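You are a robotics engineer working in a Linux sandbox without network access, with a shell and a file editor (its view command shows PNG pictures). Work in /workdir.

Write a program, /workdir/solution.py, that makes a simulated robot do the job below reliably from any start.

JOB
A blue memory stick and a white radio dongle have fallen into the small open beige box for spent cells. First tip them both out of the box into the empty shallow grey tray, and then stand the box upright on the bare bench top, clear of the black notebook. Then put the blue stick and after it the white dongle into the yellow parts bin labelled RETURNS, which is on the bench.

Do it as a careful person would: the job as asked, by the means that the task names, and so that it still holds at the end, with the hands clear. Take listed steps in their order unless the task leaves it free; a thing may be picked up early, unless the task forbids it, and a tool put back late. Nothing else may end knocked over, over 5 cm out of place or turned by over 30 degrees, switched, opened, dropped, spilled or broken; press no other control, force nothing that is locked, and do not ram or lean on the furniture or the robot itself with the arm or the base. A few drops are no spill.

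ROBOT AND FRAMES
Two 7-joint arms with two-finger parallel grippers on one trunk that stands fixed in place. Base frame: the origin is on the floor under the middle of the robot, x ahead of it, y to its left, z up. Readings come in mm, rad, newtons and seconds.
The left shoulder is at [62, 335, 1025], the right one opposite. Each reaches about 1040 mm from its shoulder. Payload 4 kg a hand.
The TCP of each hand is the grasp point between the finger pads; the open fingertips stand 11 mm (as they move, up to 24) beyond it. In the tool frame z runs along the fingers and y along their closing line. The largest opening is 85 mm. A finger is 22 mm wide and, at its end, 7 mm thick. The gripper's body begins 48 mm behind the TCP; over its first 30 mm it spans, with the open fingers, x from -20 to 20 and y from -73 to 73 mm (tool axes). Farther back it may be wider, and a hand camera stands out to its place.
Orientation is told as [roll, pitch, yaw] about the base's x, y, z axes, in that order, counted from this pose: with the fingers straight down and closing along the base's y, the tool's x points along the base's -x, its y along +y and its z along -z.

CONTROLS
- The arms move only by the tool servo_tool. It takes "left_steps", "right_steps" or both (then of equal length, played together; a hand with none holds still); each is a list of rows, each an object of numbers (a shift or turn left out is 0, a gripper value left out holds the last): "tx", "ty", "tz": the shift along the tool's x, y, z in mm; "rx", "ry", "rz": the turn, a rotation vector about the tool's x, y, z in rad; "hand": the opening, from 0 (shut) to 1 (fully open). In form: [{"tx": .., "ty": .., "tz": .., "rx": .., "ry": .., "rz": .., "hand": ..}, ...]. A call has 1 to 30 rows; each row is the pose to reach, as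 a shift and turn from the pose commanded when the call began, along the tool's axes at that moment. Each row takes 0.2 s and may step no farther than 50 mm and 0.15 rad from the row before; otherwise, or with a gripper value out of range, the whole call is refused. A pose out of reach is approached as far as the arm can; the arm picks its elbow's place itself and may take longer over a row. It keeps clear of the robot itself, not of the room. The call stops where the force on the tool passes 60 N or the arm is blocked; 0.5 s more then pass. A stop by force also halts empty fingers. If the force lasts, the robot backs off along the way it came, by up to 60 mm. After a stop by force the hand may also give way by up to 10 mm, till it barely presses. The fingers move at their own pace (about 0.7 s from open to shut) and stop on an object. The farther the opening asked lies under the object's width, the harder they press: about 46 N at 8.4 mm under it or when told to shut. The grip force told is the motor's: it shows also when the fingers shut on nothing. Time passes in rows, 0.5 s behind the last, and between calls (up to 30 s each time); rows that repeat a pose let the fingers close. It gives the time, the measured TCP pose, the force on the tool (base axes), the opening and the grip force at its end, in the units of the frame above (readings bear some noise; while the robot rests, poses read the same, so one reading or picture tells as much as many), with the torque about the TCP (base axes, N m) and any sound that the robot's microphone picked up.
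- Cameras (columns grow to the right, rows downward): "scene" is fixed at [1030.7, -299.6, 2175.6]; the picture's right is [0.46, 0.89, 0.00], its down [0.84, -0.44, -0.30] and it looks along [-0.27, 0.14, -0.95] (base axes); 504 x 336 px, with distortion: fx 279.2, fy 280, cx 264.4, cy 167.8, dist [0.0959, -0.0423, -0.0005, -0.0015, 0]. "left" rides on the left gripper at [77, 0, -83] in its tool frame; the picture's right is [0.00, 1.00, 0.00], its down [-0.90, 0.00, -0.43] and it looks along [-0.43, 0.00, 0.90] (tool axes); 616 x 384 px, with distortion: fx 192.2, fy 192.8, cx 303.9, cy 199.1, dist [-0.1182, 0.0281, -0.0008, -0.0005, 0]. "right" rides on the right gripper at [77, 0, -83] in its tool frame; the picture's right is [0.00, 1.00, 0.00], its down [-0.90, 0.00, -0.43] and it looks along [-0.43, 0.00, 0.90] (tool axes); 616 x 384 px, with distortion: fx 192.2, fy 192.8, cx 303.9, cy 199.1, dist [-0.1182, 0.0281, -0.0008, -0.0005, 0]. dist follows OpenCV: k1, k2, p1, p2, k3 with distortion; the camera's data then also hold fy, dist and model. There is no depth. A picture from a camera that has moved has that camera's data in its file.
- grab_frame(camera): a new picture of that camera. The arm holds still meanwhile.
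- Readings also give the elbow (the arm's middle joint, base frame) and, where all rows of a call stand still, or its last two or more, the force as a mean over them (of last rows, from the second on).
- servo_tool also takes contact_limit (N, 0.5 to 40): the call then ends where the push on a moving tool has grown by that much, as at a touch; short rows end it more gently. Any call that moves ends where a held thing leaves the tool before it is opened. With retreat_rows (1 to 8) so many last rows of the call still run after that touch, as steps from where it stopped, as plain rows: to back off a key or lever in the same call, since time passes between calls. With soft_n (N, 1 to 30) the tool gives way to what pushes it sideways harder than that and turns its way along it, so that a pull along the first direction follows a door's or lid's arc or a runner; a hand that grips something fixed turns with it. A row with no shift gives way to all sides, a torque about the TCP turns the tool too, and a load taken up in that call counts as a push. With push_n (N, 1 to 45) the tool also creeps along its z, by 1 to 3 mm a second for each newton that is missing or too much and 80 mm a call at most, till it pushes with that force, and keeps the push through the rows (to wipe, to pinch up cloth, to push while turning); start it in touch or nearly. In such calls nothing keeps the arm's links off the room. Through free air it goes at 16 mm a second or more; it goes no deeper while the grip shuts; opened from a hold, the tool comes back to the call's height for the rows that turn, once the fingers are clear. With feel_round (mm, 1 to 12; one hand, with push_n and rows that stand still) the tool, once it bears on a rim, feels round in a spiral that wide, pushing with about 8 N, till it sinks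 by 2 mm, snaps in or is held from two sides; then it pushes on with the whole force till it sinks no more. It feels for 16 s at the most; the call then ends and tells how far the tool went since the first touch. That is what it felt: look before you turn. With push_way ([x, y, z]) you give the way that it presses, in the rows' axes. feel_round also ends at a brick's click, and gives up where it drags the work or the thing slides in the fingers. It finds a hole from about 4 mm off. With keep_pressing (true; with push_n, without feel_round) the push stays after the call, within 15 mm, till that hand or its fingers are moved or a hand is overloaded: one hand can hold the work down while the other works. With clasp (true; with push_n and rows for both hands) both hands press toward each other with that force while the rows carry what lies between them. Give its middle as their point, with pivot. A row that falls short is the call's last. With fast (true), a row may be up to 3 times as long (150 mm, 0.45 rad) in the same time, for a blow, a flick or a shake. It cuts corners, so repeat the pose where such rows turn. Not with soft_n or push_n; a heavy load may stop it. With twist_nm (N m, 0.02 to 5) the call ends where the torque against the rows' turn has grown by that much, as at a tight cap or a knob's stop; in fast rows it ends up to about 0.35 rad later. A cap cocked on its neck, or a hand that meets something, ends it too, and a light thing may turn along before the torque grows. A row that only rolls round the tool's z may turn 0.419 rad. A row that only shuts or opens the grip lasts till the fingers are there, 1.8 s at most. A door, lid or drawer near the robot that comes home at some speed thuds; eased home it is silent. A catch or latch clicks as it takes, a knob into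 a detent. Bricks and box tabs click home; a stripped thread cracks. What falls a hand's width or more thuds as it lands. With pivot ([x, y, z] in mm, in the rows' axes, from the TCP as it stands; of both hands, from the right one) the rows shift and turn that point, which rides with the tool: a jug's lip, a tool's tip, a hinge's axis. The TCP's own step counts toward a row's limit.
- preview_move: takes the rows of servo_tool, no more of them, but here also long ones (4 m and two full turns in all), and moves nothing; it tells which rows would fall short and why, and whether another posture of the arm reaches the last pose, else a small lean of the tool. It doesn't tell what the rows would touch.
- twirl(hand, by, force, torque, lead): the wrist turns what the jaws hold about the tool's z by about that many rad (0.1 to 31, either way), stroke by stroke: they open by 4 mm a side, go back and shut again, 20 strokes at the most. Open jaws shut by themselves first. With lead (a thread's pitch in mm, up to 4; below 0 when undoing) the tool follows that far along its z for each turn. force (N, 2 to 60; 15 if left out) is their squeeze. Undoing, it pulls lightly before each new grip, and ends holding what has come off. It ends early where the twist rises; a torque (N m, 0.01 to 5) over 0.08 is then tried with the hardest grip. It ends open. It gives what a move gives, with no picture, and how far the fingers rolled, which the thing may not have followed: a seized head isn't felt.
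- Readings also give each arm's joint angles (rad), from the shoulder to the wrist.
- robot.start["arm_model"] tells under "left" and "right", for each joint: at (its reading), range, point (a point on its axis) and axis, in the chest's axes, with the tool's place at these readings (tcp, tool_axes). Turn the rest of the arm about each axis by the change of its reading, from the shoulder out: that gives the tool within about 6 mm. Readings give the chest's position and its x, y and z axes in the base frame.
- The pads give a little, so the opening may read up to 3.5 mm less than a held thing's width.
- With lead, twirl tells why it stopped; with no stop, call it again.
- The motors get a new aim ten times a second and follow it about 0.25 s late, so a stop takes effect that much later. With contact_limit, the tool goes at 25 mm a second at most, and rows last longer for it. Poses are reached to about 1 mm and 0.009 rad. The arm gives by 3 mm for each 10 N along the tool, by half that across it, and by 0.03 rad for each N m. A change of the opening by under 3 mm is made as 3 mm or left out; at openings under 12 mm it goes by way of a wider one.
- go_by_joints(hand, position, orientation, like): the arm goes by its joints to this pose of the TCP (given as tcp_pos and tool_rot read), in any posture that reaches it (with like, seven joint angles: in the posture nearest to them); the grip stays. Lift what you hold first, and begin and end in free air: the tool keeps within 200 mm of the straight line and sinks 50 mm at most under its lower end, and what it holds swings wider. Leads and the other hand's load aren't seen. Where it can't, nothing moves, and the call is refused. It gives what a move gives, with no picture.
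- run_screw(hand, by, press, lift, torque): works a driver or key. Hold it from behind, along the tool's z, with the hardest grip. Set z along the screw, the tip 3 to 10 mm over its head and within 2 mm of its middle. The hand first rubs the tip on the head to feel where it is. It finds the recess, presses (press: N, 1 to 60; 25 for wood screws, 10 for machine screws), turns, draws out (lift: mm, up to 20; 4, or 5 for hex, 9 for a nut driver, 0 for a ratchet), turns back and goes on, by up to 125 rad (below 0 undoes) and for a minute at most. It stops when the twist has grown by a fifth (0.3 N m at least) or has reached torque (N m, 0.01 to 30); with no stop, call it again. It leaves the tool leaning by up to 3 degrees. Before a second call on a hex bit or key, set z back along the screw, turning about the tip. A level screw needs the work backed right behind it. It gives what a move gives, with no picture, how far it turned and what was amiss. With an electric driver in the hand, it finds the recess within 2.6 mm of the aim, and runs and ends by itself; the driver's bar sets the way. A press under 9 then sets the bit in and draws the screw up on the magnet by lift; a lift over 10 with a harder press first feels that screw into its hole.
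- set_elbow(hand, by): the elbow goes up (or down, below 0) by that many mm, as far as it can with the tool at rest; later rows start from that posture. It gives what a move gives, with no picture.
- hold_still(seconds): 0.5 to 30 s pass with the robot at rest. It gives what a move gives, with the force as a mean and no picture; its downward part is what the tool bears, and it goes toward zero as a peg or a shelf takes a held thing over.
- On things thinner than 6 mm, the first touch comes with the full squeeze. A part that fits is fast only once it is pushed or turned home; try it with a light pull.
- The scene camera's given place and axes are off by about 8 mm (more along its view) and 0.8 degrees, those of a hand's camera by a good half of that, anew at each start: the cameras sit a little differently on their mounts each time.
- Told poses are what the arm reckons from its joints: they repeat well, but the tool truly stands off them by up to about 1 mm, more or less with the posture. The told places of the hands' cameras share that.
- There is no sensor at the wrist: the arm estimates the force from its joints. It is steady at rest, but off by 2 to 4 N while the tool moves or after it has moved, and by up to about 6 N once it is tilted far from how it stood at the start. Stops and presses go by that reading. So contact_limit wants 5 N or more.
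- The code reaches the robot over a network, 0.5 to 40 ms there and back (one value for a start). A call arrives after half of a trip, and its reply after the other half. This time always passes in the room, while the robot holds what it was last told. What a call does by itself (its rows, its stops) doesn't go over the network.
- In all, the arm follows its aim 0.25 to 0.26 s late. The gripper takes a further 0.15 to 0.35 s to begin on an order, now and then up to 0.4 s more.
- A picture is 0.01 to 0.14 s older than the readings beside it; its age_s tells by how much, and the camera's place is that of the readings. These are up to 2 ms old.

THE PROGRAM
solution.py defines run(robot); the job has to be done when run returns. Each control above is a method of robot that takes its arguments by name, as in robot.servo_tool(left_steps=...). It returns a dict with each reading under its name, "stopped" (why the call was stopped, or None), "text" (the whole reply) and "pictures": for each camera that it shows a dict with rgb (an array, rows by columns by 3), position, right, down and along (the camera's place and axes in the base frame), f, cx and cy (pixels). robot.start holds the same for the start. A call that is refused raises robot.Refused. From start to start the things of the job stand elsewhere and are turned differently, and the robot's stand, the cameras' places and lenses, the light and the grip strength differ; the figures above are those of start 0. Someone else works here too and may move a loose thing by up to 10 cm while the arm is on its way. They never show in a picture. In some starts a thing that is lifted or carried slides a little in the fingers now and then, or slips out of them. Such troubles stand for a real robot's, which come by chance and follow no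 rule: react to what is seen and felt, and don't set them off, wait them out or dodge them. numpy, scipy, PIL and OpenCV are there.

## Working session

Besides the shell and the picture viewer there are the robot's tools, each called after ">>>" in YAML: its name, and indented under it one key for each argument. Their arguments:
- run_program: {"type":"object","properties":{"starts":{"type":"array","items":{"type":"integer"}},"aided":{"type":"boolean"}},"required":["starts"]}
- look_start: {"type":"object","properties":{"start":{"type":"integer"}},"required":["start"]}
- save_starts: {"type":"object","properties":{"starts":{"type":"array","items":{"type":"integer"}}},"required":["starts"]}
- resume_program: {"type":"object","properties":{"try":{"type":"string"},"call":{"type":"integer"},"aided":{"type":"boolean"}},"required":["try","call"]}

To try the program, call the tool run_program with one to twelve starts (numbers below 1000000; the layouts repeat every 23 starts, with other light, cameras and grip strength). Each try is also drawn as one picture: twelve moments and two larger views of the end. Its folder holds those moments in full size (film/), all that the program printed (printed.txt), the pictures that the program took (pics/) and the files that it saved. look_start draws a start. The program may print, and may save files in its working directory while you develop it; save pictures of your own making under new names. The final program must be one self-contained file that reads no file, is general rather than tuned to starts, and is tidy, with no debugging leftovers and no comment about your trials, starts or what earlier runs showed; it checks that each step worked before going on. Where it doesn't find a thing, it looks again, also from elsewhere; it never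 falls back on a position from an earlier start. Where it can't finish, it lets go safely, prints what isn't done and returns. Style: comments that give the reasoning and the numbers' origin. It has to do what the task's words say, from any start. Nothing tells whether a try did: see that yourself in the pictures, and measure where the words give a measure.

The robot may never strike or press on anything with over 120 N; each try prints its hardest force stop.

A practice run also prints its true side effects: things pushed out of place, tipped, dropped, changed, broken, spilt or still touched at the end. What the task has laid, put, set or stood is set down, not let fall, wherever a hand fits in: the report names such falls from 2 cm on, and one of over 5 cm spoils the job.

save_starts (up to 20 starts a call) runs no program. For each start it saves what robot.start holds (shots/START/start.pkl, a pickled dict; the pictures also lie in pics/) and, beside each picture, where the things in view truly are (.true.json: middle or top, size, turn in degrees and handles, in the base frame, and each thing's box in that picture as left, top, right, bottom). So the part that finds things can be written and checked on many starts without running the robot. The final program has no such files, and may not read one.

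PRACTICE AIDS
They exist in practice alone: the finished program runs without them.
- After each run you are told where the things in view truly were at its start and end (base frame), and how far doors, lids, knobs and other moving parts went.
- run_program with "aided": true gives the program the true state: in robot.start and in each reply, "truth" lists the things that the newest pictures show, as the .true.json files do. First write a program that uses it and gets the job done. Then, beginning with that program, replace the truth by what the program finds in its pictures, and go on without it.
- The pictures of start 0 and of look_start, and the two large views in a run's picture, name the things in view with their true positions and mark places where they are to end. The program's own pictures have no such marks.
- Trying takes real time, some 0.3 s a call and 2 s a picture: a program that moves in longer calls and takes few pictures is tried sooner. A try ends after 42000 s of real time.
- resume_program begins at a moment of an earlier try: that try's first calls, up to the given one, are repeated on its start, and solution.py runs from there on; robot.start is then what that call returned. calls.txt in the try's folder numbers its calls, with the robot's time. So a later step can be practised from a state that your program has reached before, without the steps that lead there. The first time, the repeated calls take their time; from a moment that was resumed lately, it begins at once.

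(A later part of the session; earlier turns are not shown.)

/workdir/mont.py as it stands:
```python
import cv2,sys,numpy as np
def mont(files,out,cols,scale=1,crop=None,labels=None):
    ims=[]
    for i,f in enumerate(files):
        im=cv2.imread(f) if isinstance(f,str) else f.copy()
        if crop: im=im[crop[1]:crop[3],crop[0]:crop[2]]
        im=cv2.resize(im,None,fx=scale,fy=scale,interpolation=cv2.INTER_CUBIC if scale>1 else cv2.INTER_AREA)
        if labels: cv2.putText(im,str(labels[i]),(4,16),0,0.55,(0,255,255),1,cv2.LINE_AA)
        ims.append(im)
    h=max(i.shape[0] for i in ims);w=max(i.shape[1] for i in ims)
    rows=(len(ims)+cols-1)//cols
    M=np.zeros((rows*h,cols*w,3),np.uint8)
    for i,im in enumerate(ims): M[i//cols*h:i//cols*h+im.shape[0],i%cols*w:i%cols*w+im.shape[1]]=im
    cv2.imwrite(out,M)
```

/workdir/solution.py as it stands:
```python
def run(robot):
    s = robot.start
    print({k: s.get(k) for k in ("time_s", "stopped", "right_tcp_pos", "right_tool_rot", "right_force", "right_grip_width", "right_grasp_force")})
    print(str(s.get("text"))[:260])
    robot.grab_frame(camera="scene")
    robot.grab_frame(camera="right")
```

>>> resume_program:
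  try: "037_start156"
  call: 180

```text
start 156: the program ran to its end; ended at 289 s after 2 calls; force stops 0; side effects: dongle is still touched; picture: runs/041_start156/film.png
truly, at the start (base frame, mm): spent cell box middle [480.0, 250.0, 953.0], turned 0.0 degrees; flashed board tray middle [505.0, -68.0, 917.0], turned -46.0 degrees; bench top top [630.0, -40.0, 910.0], turned -90.0 degrees; parts bin middle [422.0, -313.0, 972.0], turned -98.0 degrees; radio dongle middle [476.0, 250.0, 939.0], turned -90.0 degrees; notebook middle [490.0, 260.0, 916.0], turned -90.0 degrees; case lid middle [645.0, -100.0, 945.0], turned -90.0 degrees; field case middle [645.0, -100.0, 927.0], turned -90.0 degrees; pen middle [630.0, 80.0, 915.0], turned -78.0 degrees
truly, at the end (base frame, mm): spent cell box middle [467.0, 444.0, 940.0], turned -75.0 degrees; flashed board tray middle [505.0, -68.0, 917.0], turned -46.0 degrees; bench top top [630.0, -40.0, 910.0], turned -90.0 degrees; memory stick middle [438.0, -293.0, 918.0], turned 32.0 degrees; parts bin middle [422.0, -313.0, 973.0], turned -98.0 degrees; radio dongle middle [411.0, -355.0, 940.0], turned 58.0 degrees; microfibre cloth middle [563.0, 708.0, 921.0], its own corners [[453.0, 801.0, 922.0], [468.0, 604.0, 921.0], [666.0, 618.0, 921.0], [651.0, 815.0, 921.0]], 100% lying open; soldering iron middle [670.0, -521.0, 949.0], turned -90.0 degrees; iron rest middle [670.0, -538.0, 937.0], turned -90.0 degrees; case lid middle [645.0, -100.0, 945.0], turned -90.0 degrees; iron cord middle [732.0, -456.0, 917.0]; field case middle [645.0, -100.0, 927.0], turned -90.0 degrees; bench brush middle [711.0, -164.0, 916.0], turned -90.0 degrees; solder reel middle [751.0, -290.0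, 926.0], turned -90.0 degrees; radio board middle [682.0, 492.0, 918.0], turned -88.0 degrees; mug middle [750.0, 640.0, 967.0], turned 110.0 degrees
truly, parts that move: flash button slides from 0 (shut) to 2 (open) mm: -0 at the start, -0 to -0 on the way, -0 at the end; analyser switch turns from -12 (shut) to 12 (open) degrees: -12 at the start, -12 to -12 on the way, -12 at the end; sweep button slides from 0 (shut) to 2 (open) mm: -0 at the start, -0 to -0 on the way, -0 at the end; start button slides from 0 (shut) to 2 (open) mm: -0 at the start, -0 to -0 on the way, -0 at the end; top bench drawer slides from 0 (shut) to 380 (open) mm: 0 at the start, 0 to 0 on the way, 0 at the end
{'time_s': 288.7, 'stopped': None, 'right_tcp_pos': [418.5, -344.7, 960.4], 'right_tool_rot': [0.002, 0.243, 1.007], 'right_force': [-1.1, 1.5, -0.1], 'right_grip_width': 38.2, 'right_grasp_force': 21.2}
time_s: 288.7
left_tcp_pos: [420.0, 619.9, 1159.9]
left_tool_rot: [0.0, 0.0, 1.394]
left_force: [-0.1, 0.9, 0.3]
left_torque: [-0.21, 0.02, 0.03]
left_grip_width: 85.3
left_grasp_force: 0.1
left_joint angles: [-0.698, 0.372, -0.026, 1.031, 0.009, 1.738, 2.421]
```

```bash
cd /workdir && cp solution.py /tmp/peek_stub.py && cp final_036.py solution.py && cmp solution.py runs/037_start152/solution.py && echo restored; grep -n "slipped" solution.py; sed -n '/^class Arms/,/def by_joints/p' solution.py | head -170; cat runs/039_start152/calls.txt | tail -4
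```

```text
restored
1099:            raise Setback(f"the {name} slipped out of the fingers")
1581:        # would shoot away if it slipped.
1681:        """Looks for an item: in the tray, and, if it has slipped, round the place where it did.
class Arms:
    """The robot's readings and its moves, in poses of the base frame."""

    def __init__(self, robot):
        self.robot = robot
        self.readings = robot.start

    def pose(self, hand):
        axes = Rotation.from_euler("xyz", self.readings[hand + "_tool_rot"]).as_matrix()
        return frame(self.readings[hand + "_tcp_pos"], axes) @ DOWN

    def opening(self, hand):
        return float(np.clip(self.readings[hand + "_grip_width"], 0, FULL_OPEN))

    def squeezes(self, hand):
        """Whether the fingers press on something: about 15 N or more if so, under 2 N if not."""
        return self.readings[hand + "_grasp_force"] > 6 and self.opening(hand) > 3

    def _sixes(self, hand, poses):
        """The poses as shifts and turns from the tool's own. The turns run on past half a turn,
        since the robot goes from row to row by their difference."""
        back, sixes = inverse(self.pose(hand)), [np.zeros(6)]
        for pose in poses:
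            six = six_of(back @ pose)
            other = six[3:] * (1 - 2 * np.pi / max(np.linalg.norm(six[3:]), 1e-9))
            six[3:] = min(six[3:], other, key=lambda v: np.linalg.norm(v - sixes[-1][3:]))
            sixes.append(six)
        return sixes

    @staticmethod
    def _steps(hand, sixes):
        names = ("tx", "ty", "tz", "rx", "ry", "rz")
        return {hand + "_steps": [dict(zip(names, map(float, six))) for six in sixes]}

    def can_follow(self, hand, rows):
        """Asks the robot whether every row is in reach. A preview takes long rows, too."""
        sixes = self._sixes(hand, rows)
        picked = np.unique(np.linspace(1, len(rows), CALL_ROWS).round().astype(int))
        try:
            reply = self.robot.preview_move(**self._steps(hand, [sixes[k] for k in picked]))
        except self.robot.Refused:
            return False
        return "fall short" not in reply["text"]

    def follow(self, hand, rows, **options):
        """Runs the rows and one more at rest; gives the reason if the robot stopped early.
        Rather than twist its forearm, the arm swings its elbow out and down toward the bench. So
        a call ends after 0.3 rad of that twist, and the elbow is raised before the next one."""
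        rows = list(rows) + [rows[-1]]
        while rows:
            self.raise_elbow(hand)
            sixes, steps, done = self._sixes(hand, rows), [], 0
            twists = np.unwrap([posture(hand, pose)[4] for pose in (self.pose(hand), *rows)])
            for a, b, twist in zip(sixes, sixes[1:], twists - twists[0]):
                size = max(np.linalg.norm((b - a)[:3]) / 49, np.linalg.norm((b - a)[3:]) / 0.148)
                parts = list(np.linspace(a, b, int(size) + 2)[1:])
                if steps and (len(steps) + len(parts) > CALL_ROWS or abs(twist) > 0.3):
                    break
                steps, done = steps + parts, done + 1
            rows = rows[done:]
            self.readings = self.robot.servo_tool(**self._steps(hand, steps), **options)
            if self.readings["stopped"]:
                return self.readings["stopped"]
        return None

    def raise_elbow(self, hand):
        highest = SHOULDER[hand][2] + UPPER_ARM * np.cos(posture(hand, self.pose(hand))[1])
        sag = highest - self.readings[hand + "_elbow"][2]
        if sag > 10:        # the reckoning is good to about 5 mm
            with contextlib.suppress(self.robot.Refused):
                self.readings = self.robot.set_elbow(hand=hand, by=float(sag))

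    def straight(self, hand, goal, step=ROW_MM, **options):
        return self.follow(hand, line(self.pose(hand), goal, step), **options)

    def grip(self, hand, opening):
        """Drives the fingers toward an opening (mm) and gives the one that they reach."""
        row = {"hand": float(np.clip(opening / FULL_OPEN, 0, 1))}
        self.readings = self.robot.servo_tool(**{hand + "_steps": [row, row]})
        return self.opening(hand)

    def by_joints(self, hand, goal):
167 263.9 s servo_tool
168 267.2 s servo_tool
169 267.3 s grab_frame
170 267.3 s grab_frame
```

```bash
cd /workdir && sed -n 1075,1116p solution.py; cat > /tmp/m.py <<'E'
import mont,glob
fs=[sorted(glob.glob(f'runs/{r}/pics/*right.png'))[-1] for r in ('038_start152','039_start152','040_start149','041_start156')]
mont.mont(fs,'m1.png',2,1.0,labels=['152@167','152@168','149@168','156@180'])
E
python3 - < /tmp/m.py; cat runs/039_start152/printed.txt; cat runs/040_start149/printed.txt
```

```text
            name, held = self.loads[hand]
            points.append(apply(held, outside_of(name)))
        return np.vstack(points)

    def holds(self, hand, name):
        return hand in self.loads and self.loads[hand][0] == name

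    def nearer(self, name):
        """The hand on this thing's side."""
        return "left" if self.places[name][1, 3] > 0 else "right"

    def lies_in(self, name, container):
        offset = apply(inverse(self.places[container]), self.places[name][:3, 3])
        return bool((np.abs(offset[:2]) < SIZES[container][:2] / 2).all())

    def drive(self, hand, rows, **options):
        """Follows the rows and makes sure of the load. Tells whether a touch ended them."""
        start = self.pose(hand)
        stopped = self.follow(hand, rows, **options) or ""
        if hand in self.loads and ("left the tool" in stopped or not self.squeezes(hand)):
            # Unless the robot felt it go, it fell before the move began.
            name, held = self.loads.pop(hand)
            fallen = (self.pose(hand) if stopped else start) @ held
            self.places[name] = level(*fallen[:2, 3], self.bench, yaw_of(fallen))
            raise Setback(f"the {name} slipped out of the fingers")
        if stopped and "contact_limit" not in options:
            raise Setback(f"the {hand} arm was stopped: {stopped}")
        if not stopped and max(apart(self.pose(hand), rows[-1])) > 4:
            raise Setback(f"the {hand} arm fell short of its aim")
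        return bool(stopped)

    def slide(self, hand, goal, step=12.0, **options):
        return self.drive(hand, line(self.pose(hand), goal, step), **options)

    def go(self, hand, goal, then=(), avoid=()):
        """Goes to the goal, if there is a free way and the arm can go on through `then`."""
        blocks = self.obstacles(hand) + list(avoid)
        rows = self.route(hand, goal, self.bulk(hand), blocks, chain([goal, *then]))
        if rows is not None:
            self.drive(hand, rows)
        return rows is not None

{'time_s': 267.2, 'stopped': None, 'right_tcp_pos': [525.1, -390.9, 1088.7], 'right_tool_rot': [-0.003, 0.246, 1.269], 'right_force': [-0.3, 1.5, 0.5], 'right_grip_width': 17.9, 'right_grasp_force': 21.0}
time_s: 267.2
left_tcp_pos: [419.6, 619.9, 1159.7]
left_tool_rot: [-0.002, 0.0, 1.398]
left_force: [-1.5, -0.9, 1.1]
left_torque: [0.13, -0.32, -0.08]
left_grip_width: 85.1
left_grasp_force: 0.1
left_joint angles: [-0.703, 0.37, -0.037, 1.035, 0.012, 1.737, 2.
{'time_s': 277.2, 'stopped': None, 'right_tcp_pos': [475.6, -119.5, 1085.2], 'right_tool_rot': [-0.142, 0.139, -1.225], 'right_force': [0.1, 1.1, -1.2], 'right_grip_width': 18.8, 'right_grasp_force': 17.1}
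time_s: 277.2
left_tcp_pos: [420.3, 620.0, 1159.5]
left_tool_rot: [-0.002, -0.002, 1.396]
left_force: [1.9, -2.3, 0.6]
left_torque: [0.42, 0.22, 0.05]
left_grip_width: 85.2
left_grasp_force: 0.1
left_joint angles: [-0.679, 0.368, 0.005, 1.038, -0.002, 1.733, 2
```

View /workdir/m1.png

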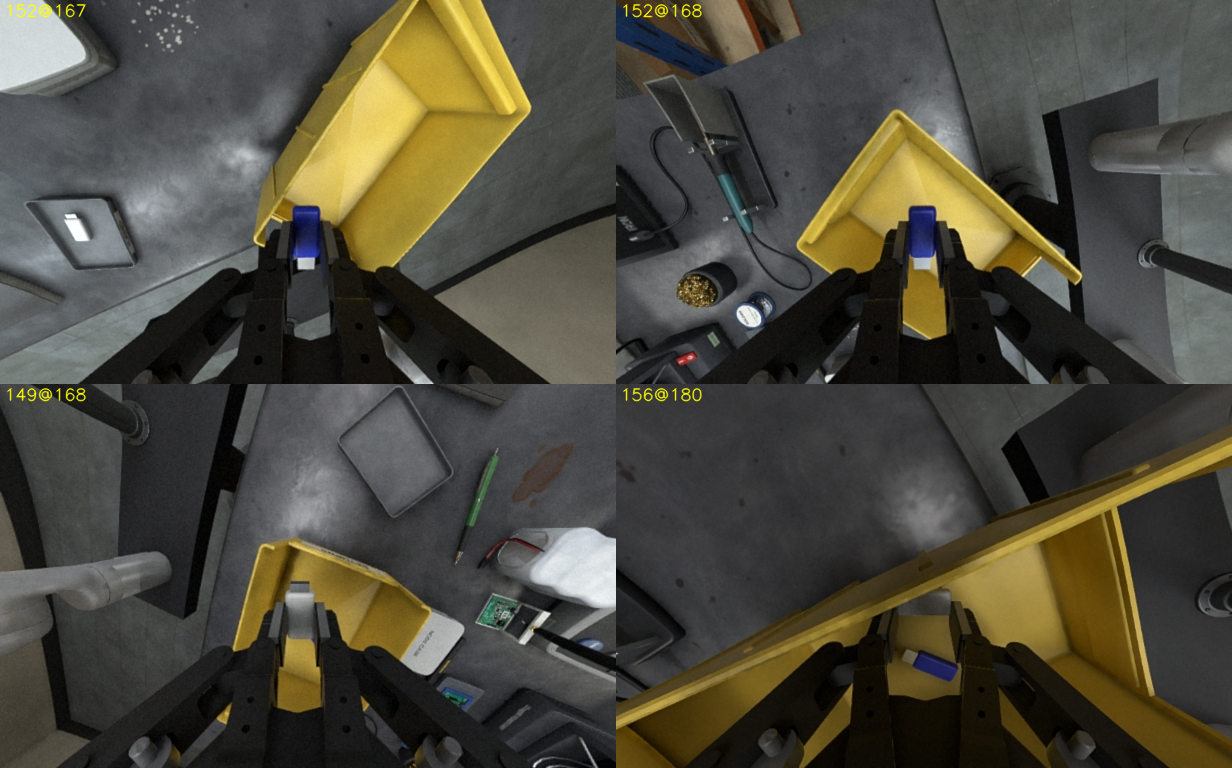

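```bash
cd /workdir && cat > solution.py <<'E'
def run(robot):
    s = robot.start
    print({k: s.get(k) for k in ("time_s", "stopped", "right_tcp_pos", "right_tool_rot", "right_force", "right_grip_width", "right_grasp_force")})
    print([l for l in str(s.get("text")).splitlines() if not l.startswith(("left_", "right_", "chest", "time"))])
    robot.grab_frame(camera="scene")
    robot.grab_frame(camera="right")
E
```

```text
(no output)
```

>>> resume_program:
  try: "037_start152"
  call: 169

```text
start 152: the program ran to its end; ended at 267 s after 2 calls; force stops 0; side effects: none; picture: runs/042_start152/film.png
truly, at the start (base frame, mm): spent cell box middle [580.0, 250.0, 953.0], turned 0.0 degrees; flashed board tray middle [560.0, 38.0, 917.0], turned -25.0 degrees; bench top top [730.0, -40.0, 910.0], turned -90.0 degrees; parts bin middle [515.0, -348.0, 972.0], turned -147.0 degrees; radio dongle middle [576.0, 250.0, 939.0], turned -90.0 degrees; notebook middle [590.0, 260.0, 916.0], turned -90.0 degrees
truly, at the end (base frame, mm): spent cell box middle [549.0, 447.0, 940.0], turned -75.0 degrees; flashed board tray middle [562.0, 41.0, 917.0], turned -25.0 degrees; bench top top [730.0, -40.0, 910.0], turned -90.0 degrees; memory stick middle [503.0, -128.0, 914.0], turned 140.0 degrees; parts bin middle [547.0, -301.0, 973.0], turned -147.0 degrees; radio dongle middle [577.0, 46.0, 918.0], turned 63.0 degrees; case lid middle [745.0, -100.0, 945.0], turned -90.0 degrees; field case middle [745.0, -100.0, 927.0], turned -90.0 degrees; bench brush middle [811.0, -164.0, 916.0], turned -90.0 degrees; solder reel middle [851.0, -290.0, 926.0], turned -90.0 degrees; repair board middle [880.0, -200.0, 926.0], turned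 -90.0 degrees; board holder middle [880.0, -200.0, 917.0], turned -90.0 degrees; soldering iron middle [770.0, -521.0, 949.0], turned -90.0 degrees; antenna middle [869.0, -23.0, 1042.0], turned -84.0 degrees; microfibre cloth middle [663.0, 708.0, 921.0], its own corners [[553.0, 801.0, 922.0], [568.0, 604.0, 921.0], [766.0, 618.0, 921.0], [751.0, 815.0, 921.0]], 100% lying open; iron cord middle [832.0, -456.0, 917.0]
{'time_s': 266.7, 'stopped': None, 'right_tcp_pos': [637.5, -253.2, 1133.2], 'right_tool_rot': [0.086, 0.148, 2.189], 'right_force': [-0.3, 1.6, -1.0], 'right_grip_width': 14.4, 'right_grasp_force': 0.0}
["right joints allow a turn about the tool's z of: [2.094, -4.189]"]
```

>>> resume_program:
  try: "037_start149"
  call: 169

```text
start 149: the program ran to its end; ended at 279 s after 2 calls; force stops 0; side effects: dongle is still touched; picture: runs/043_start149/film.png
truly, at the start (base frame, mm): spent cell box middle [480.0, 200.0, 953.0], turned 0.0 degrees; flashed board tray middle [508.0, 47.0, 917.0], turned 149.0 degrees; bench top top [630.0, -90.0, 910.0], turned -90.0 degrees; parts bin middle [499.0, -203.0, 972.0], turned -179.0 degrees; radio dongle middle [476.0, 200.0, 939.0], turned -90.0 degrees; notebook middle [490.0, 210.0, 916.0], turned -90.0 degrees; case lid middle [645.0, -150.0, 945.0], turned -90.0 degrees; field case middle [645.0, -150.0, 927.0], turned -90.0 degrees; pen middle [630.0, 30.0, 915.0], turned -78.0 degrees; battery lead middle [685.0, 6.0, 934.0]
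truly, at the end (base frame, mm): spent cell box middle [448.0, 394.0, 940.0], turned -90.0 degrees; flashed board tray middle [508.0, 47.0, 917.0], turned 149.0 degrees; bench top top [630.0, -90.0, 910.0], turned -90.0 degrees; parts bin middle [499.0, -203.0, 973.0], turned -179.0 degrees; radio dongle middle [469.0, -161.0, 1064.0], turned -114.0 degrees; case lid middle [645.0, -150.0, 945.0], turned -90.0 degrees; microfibre cloth middle [563.0, 658.0, 921.0], its own corners [[453.0, 751.0, 922.0], [468.0, 554.0, 921.0], [666.0, 568.0, 921.0], [651.0, 765.0, 921.0]], 100% lying open; bench brush middle [711.0, -214.0, 916.0], turned -90.0 degrees; pen middle [630.0, 30.0, 915.0], turned -78.0 degrees; pack 09 battery plug middle [682.0, -21.0, 914.0], turned -2.0 degrees; battery lead middle [685.0, 6.0, 934.0]; antenna middle [769.0, -73.0, 1042.0], turned -84.0 degrees; sensor node middle [750.0, -75.0, 930.0], turned -84.0 degrees; battery pack middle [740.0, 5.0, 939.0], turned -92.0 degrees; repair board middle [780.0, -250.0, 926.0], turned -90.0 degrees; board holder middle [780.0, -250.0, 917.0], turned -90.0 degrees
{'time_s': 279.3, 'stopped': None, 'right_tcp_pos': [473.6, -163.3, 1086.7], 'right_tool_rot': [-0.004, 0.241, -0.419], 'right_force': [-1.0, 0.7, -0.6], 'right_grip_width': 18.8, 'right_grasp_force': 17.1}
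["right joints allow a turn about the tool's z of: [5.76, -1.396]"]
```

```bash
cd /workdir && cp solution.py /tmp/peek_stub.py && cp final_036.py solution.py && cmp solution.py runs/037_start152/solution.py && echo restored
```

```text
restored
```

```bash
cd /workdir && cmp solution.py final_036.py && echo same; for d in runs/*/; do f=$d/printed.txt; [ -f $f ] && grep -H "^Setback: .*slipped\|^Stopped" $f; done | sed 's#runs/##; s#//printed.txt##' | cut -c1-150; ls runs | cut -d_ -f1 | uniq -c | tr '\n' ';'
```

```text
same
012_start30:Setback: the box slipped out of the fingers. 82
013_start26:Stopped: six tries at it have failed. Not done: stand the box on the bare bench; put the stick into the bin; put the dongle into the bin.
013_start32:Setback: the dongle slipped out of the fingers.
013_start35:Setback: the box slipped out of the fingers.
013_start35:Setback: the dongle slipped out of the fingers.
013_start35:Stopped: I can't find the dongle. Not done: put the dongle into the bin.
015_start26:Stopped: I can't find the box. Not done: stand the box on the bare bench; put the stick into the bin; put the dongle into the bin.
015_start41:Setback: the dongle slipped out of the fingers.
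015_start44:Setback: the box slipped out of the fingers.
015_start44:Setback: the stick slipped out of the fingers.
015_start45:Setback: the box slipped out of the fingers.
016_start47:Setback: the stick slipped out of the fingers.
016_start48:Setback: the dongle slipped out of the fingers.
016_start49:Stopped: the fingers have no room at the dongle. Not done: put the dongle into the bin.
016_start52:Setback: the box slipped out of the fingers.
016_start52:Stopped: six tries at it have failed. Not done: tip stick and dongle into the tray; stand the box on the bare bench; put the stick into th
016_start53:Setback: the stick slipped out of the fingers.
016_start54:Stopped: six tries at it have failed. Not done: stand the box on the bare bench; put the stick into the bin; put the dongle into the bin.
019_start52:Setback: the stick slipped out of the fingers.
019_start52:Setback: the dongle slipped out of the fingers.
019_start54:Setback: the box slipped out of the fingers.
019_start58:Setback: the dongle slipped out of the fingers.
020_start71:Stopped: I can't find the tray. Not done: tip stick and dongle into the tray; stand the box on the bare bench; put the stick into the bin;
020_start72:Setback: the stick slipped out of the fingers.
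020_start72:Stopped: the right hand can't rise. Not done: put the stick into the bin; put the dongle into the bin.
020_start74:Setback: the stick slipped out of the fingers.
021_start71:Setback: the box slipped out of the fingers.
021_start71:Setback: the stick slipped out of the fingers.
021_start76:Setback: the stick slipped out of the fingers.
021_start76:Setback: the dongle slipped out of the fingers.
021_start77:Stopped: it found no way there; nothing moved. Not done: tip stick and dongle into the tray; stand the box on the bare bench; put the stic
022_start77:Stopped: it found no way there; nothing moved. Not done: tip stick and dongle into the tray; stand the box on the bare bench; put the stic
023_start71:Setback: the box slipped out of the fingers.
023_start71:Setback: the dongle slipped out of the fingers.
023_start76:Setback: the dongle slipped out of the fingers.
024_start89:Setback: the stick slipped out of the fingers.
024_start89:Setback: the dongle slipped out of the fingers.
024_start89:Setback: the dongle slipped out of the fingers.
024_start90:Setback: the box slipped out of the fingers.
024_start93:Setback: the box slipped out of the fingers.
024_start93:Setback: the dongle slipped out of the fingers.
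024_start94:Setback: the box slipped out of the fingers.
025_start103:Setback: the box slipped out of the fingers.
025_start105:Setback: the stick slipped out of the fingers.
025_start105:Setback: the stick slipped out of the fingers.
025_start105:Setback: the stick slipped out of the fingers.
025_start99:Setback: the dongle slipped out of the fingers.
029_start111:Setback: the stick slipped out of the fingers.
029_start111:Setback: the dongle slipped out of the fingers.
029_start114:Setback: the box slipped out of the fingers.
029_start119:Stopped: I can't make out these things: box, bin, notebook. Not done: look over the bench; tip stick and dongle into the tray; stand the 
029_start120:Setback: the stick slipped out of the fingers.
029_start120:Stopped: the fingers have no room at the stick. Not done: put the stick into the bin; put the dongle into the bin.
030_start119:Stopped: I can't find the dongle. Not done: put the dongle into the bin.
032_start120:Setback: the stick slipped out of the fingers.
033_start122:Setback: the dongle slipped out of the fingers.
033_start124:Setback: the stick slipped out of the fingers.
033_start124:Setback: the stick slipped out of the fingers.
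033_start127:Setback: the stick slipped out of the fingers.
033_start128:Stopped: ten tries at it have failed. Not done: put the stick into the bin; put the dongle into the bin.
033_start129:Setback: the dongle slipped out of the fingers.
033_start130:Setback: the stick slipped out of the fingers.
033_start130:Stopped: ten tries at it have failed. Not done: put the stick into the bin; put the dongle into the bin.
037_start149:Setback: the dongle slipped out of the fingers.
037_start152:Setback: the box slipped out of the fingers.
037_start152:Setback: the stick slipped out of the fingers.
037_start156:Setback: the dongle slipped out of the fingers.
      1 003;      1 004;     12 005;      1 006;      2 007;      1 008;      2 009;     12 010;      2 011;      4 012;      6 013;      1 014;     10 015;     10 016;      1 017;      1 018;     10 019;     12 020;     12 021;      2 022;      3 023;     12 024;     12 025;      1 026;      1 027;      1 028;     12 029;      2 030;      1 031;      1 032;     12 033;      1 034;      1 035;     12 036;     12 037;      1 038;      1 039;      1 040;      1 041;      1 042;      1 043;
```

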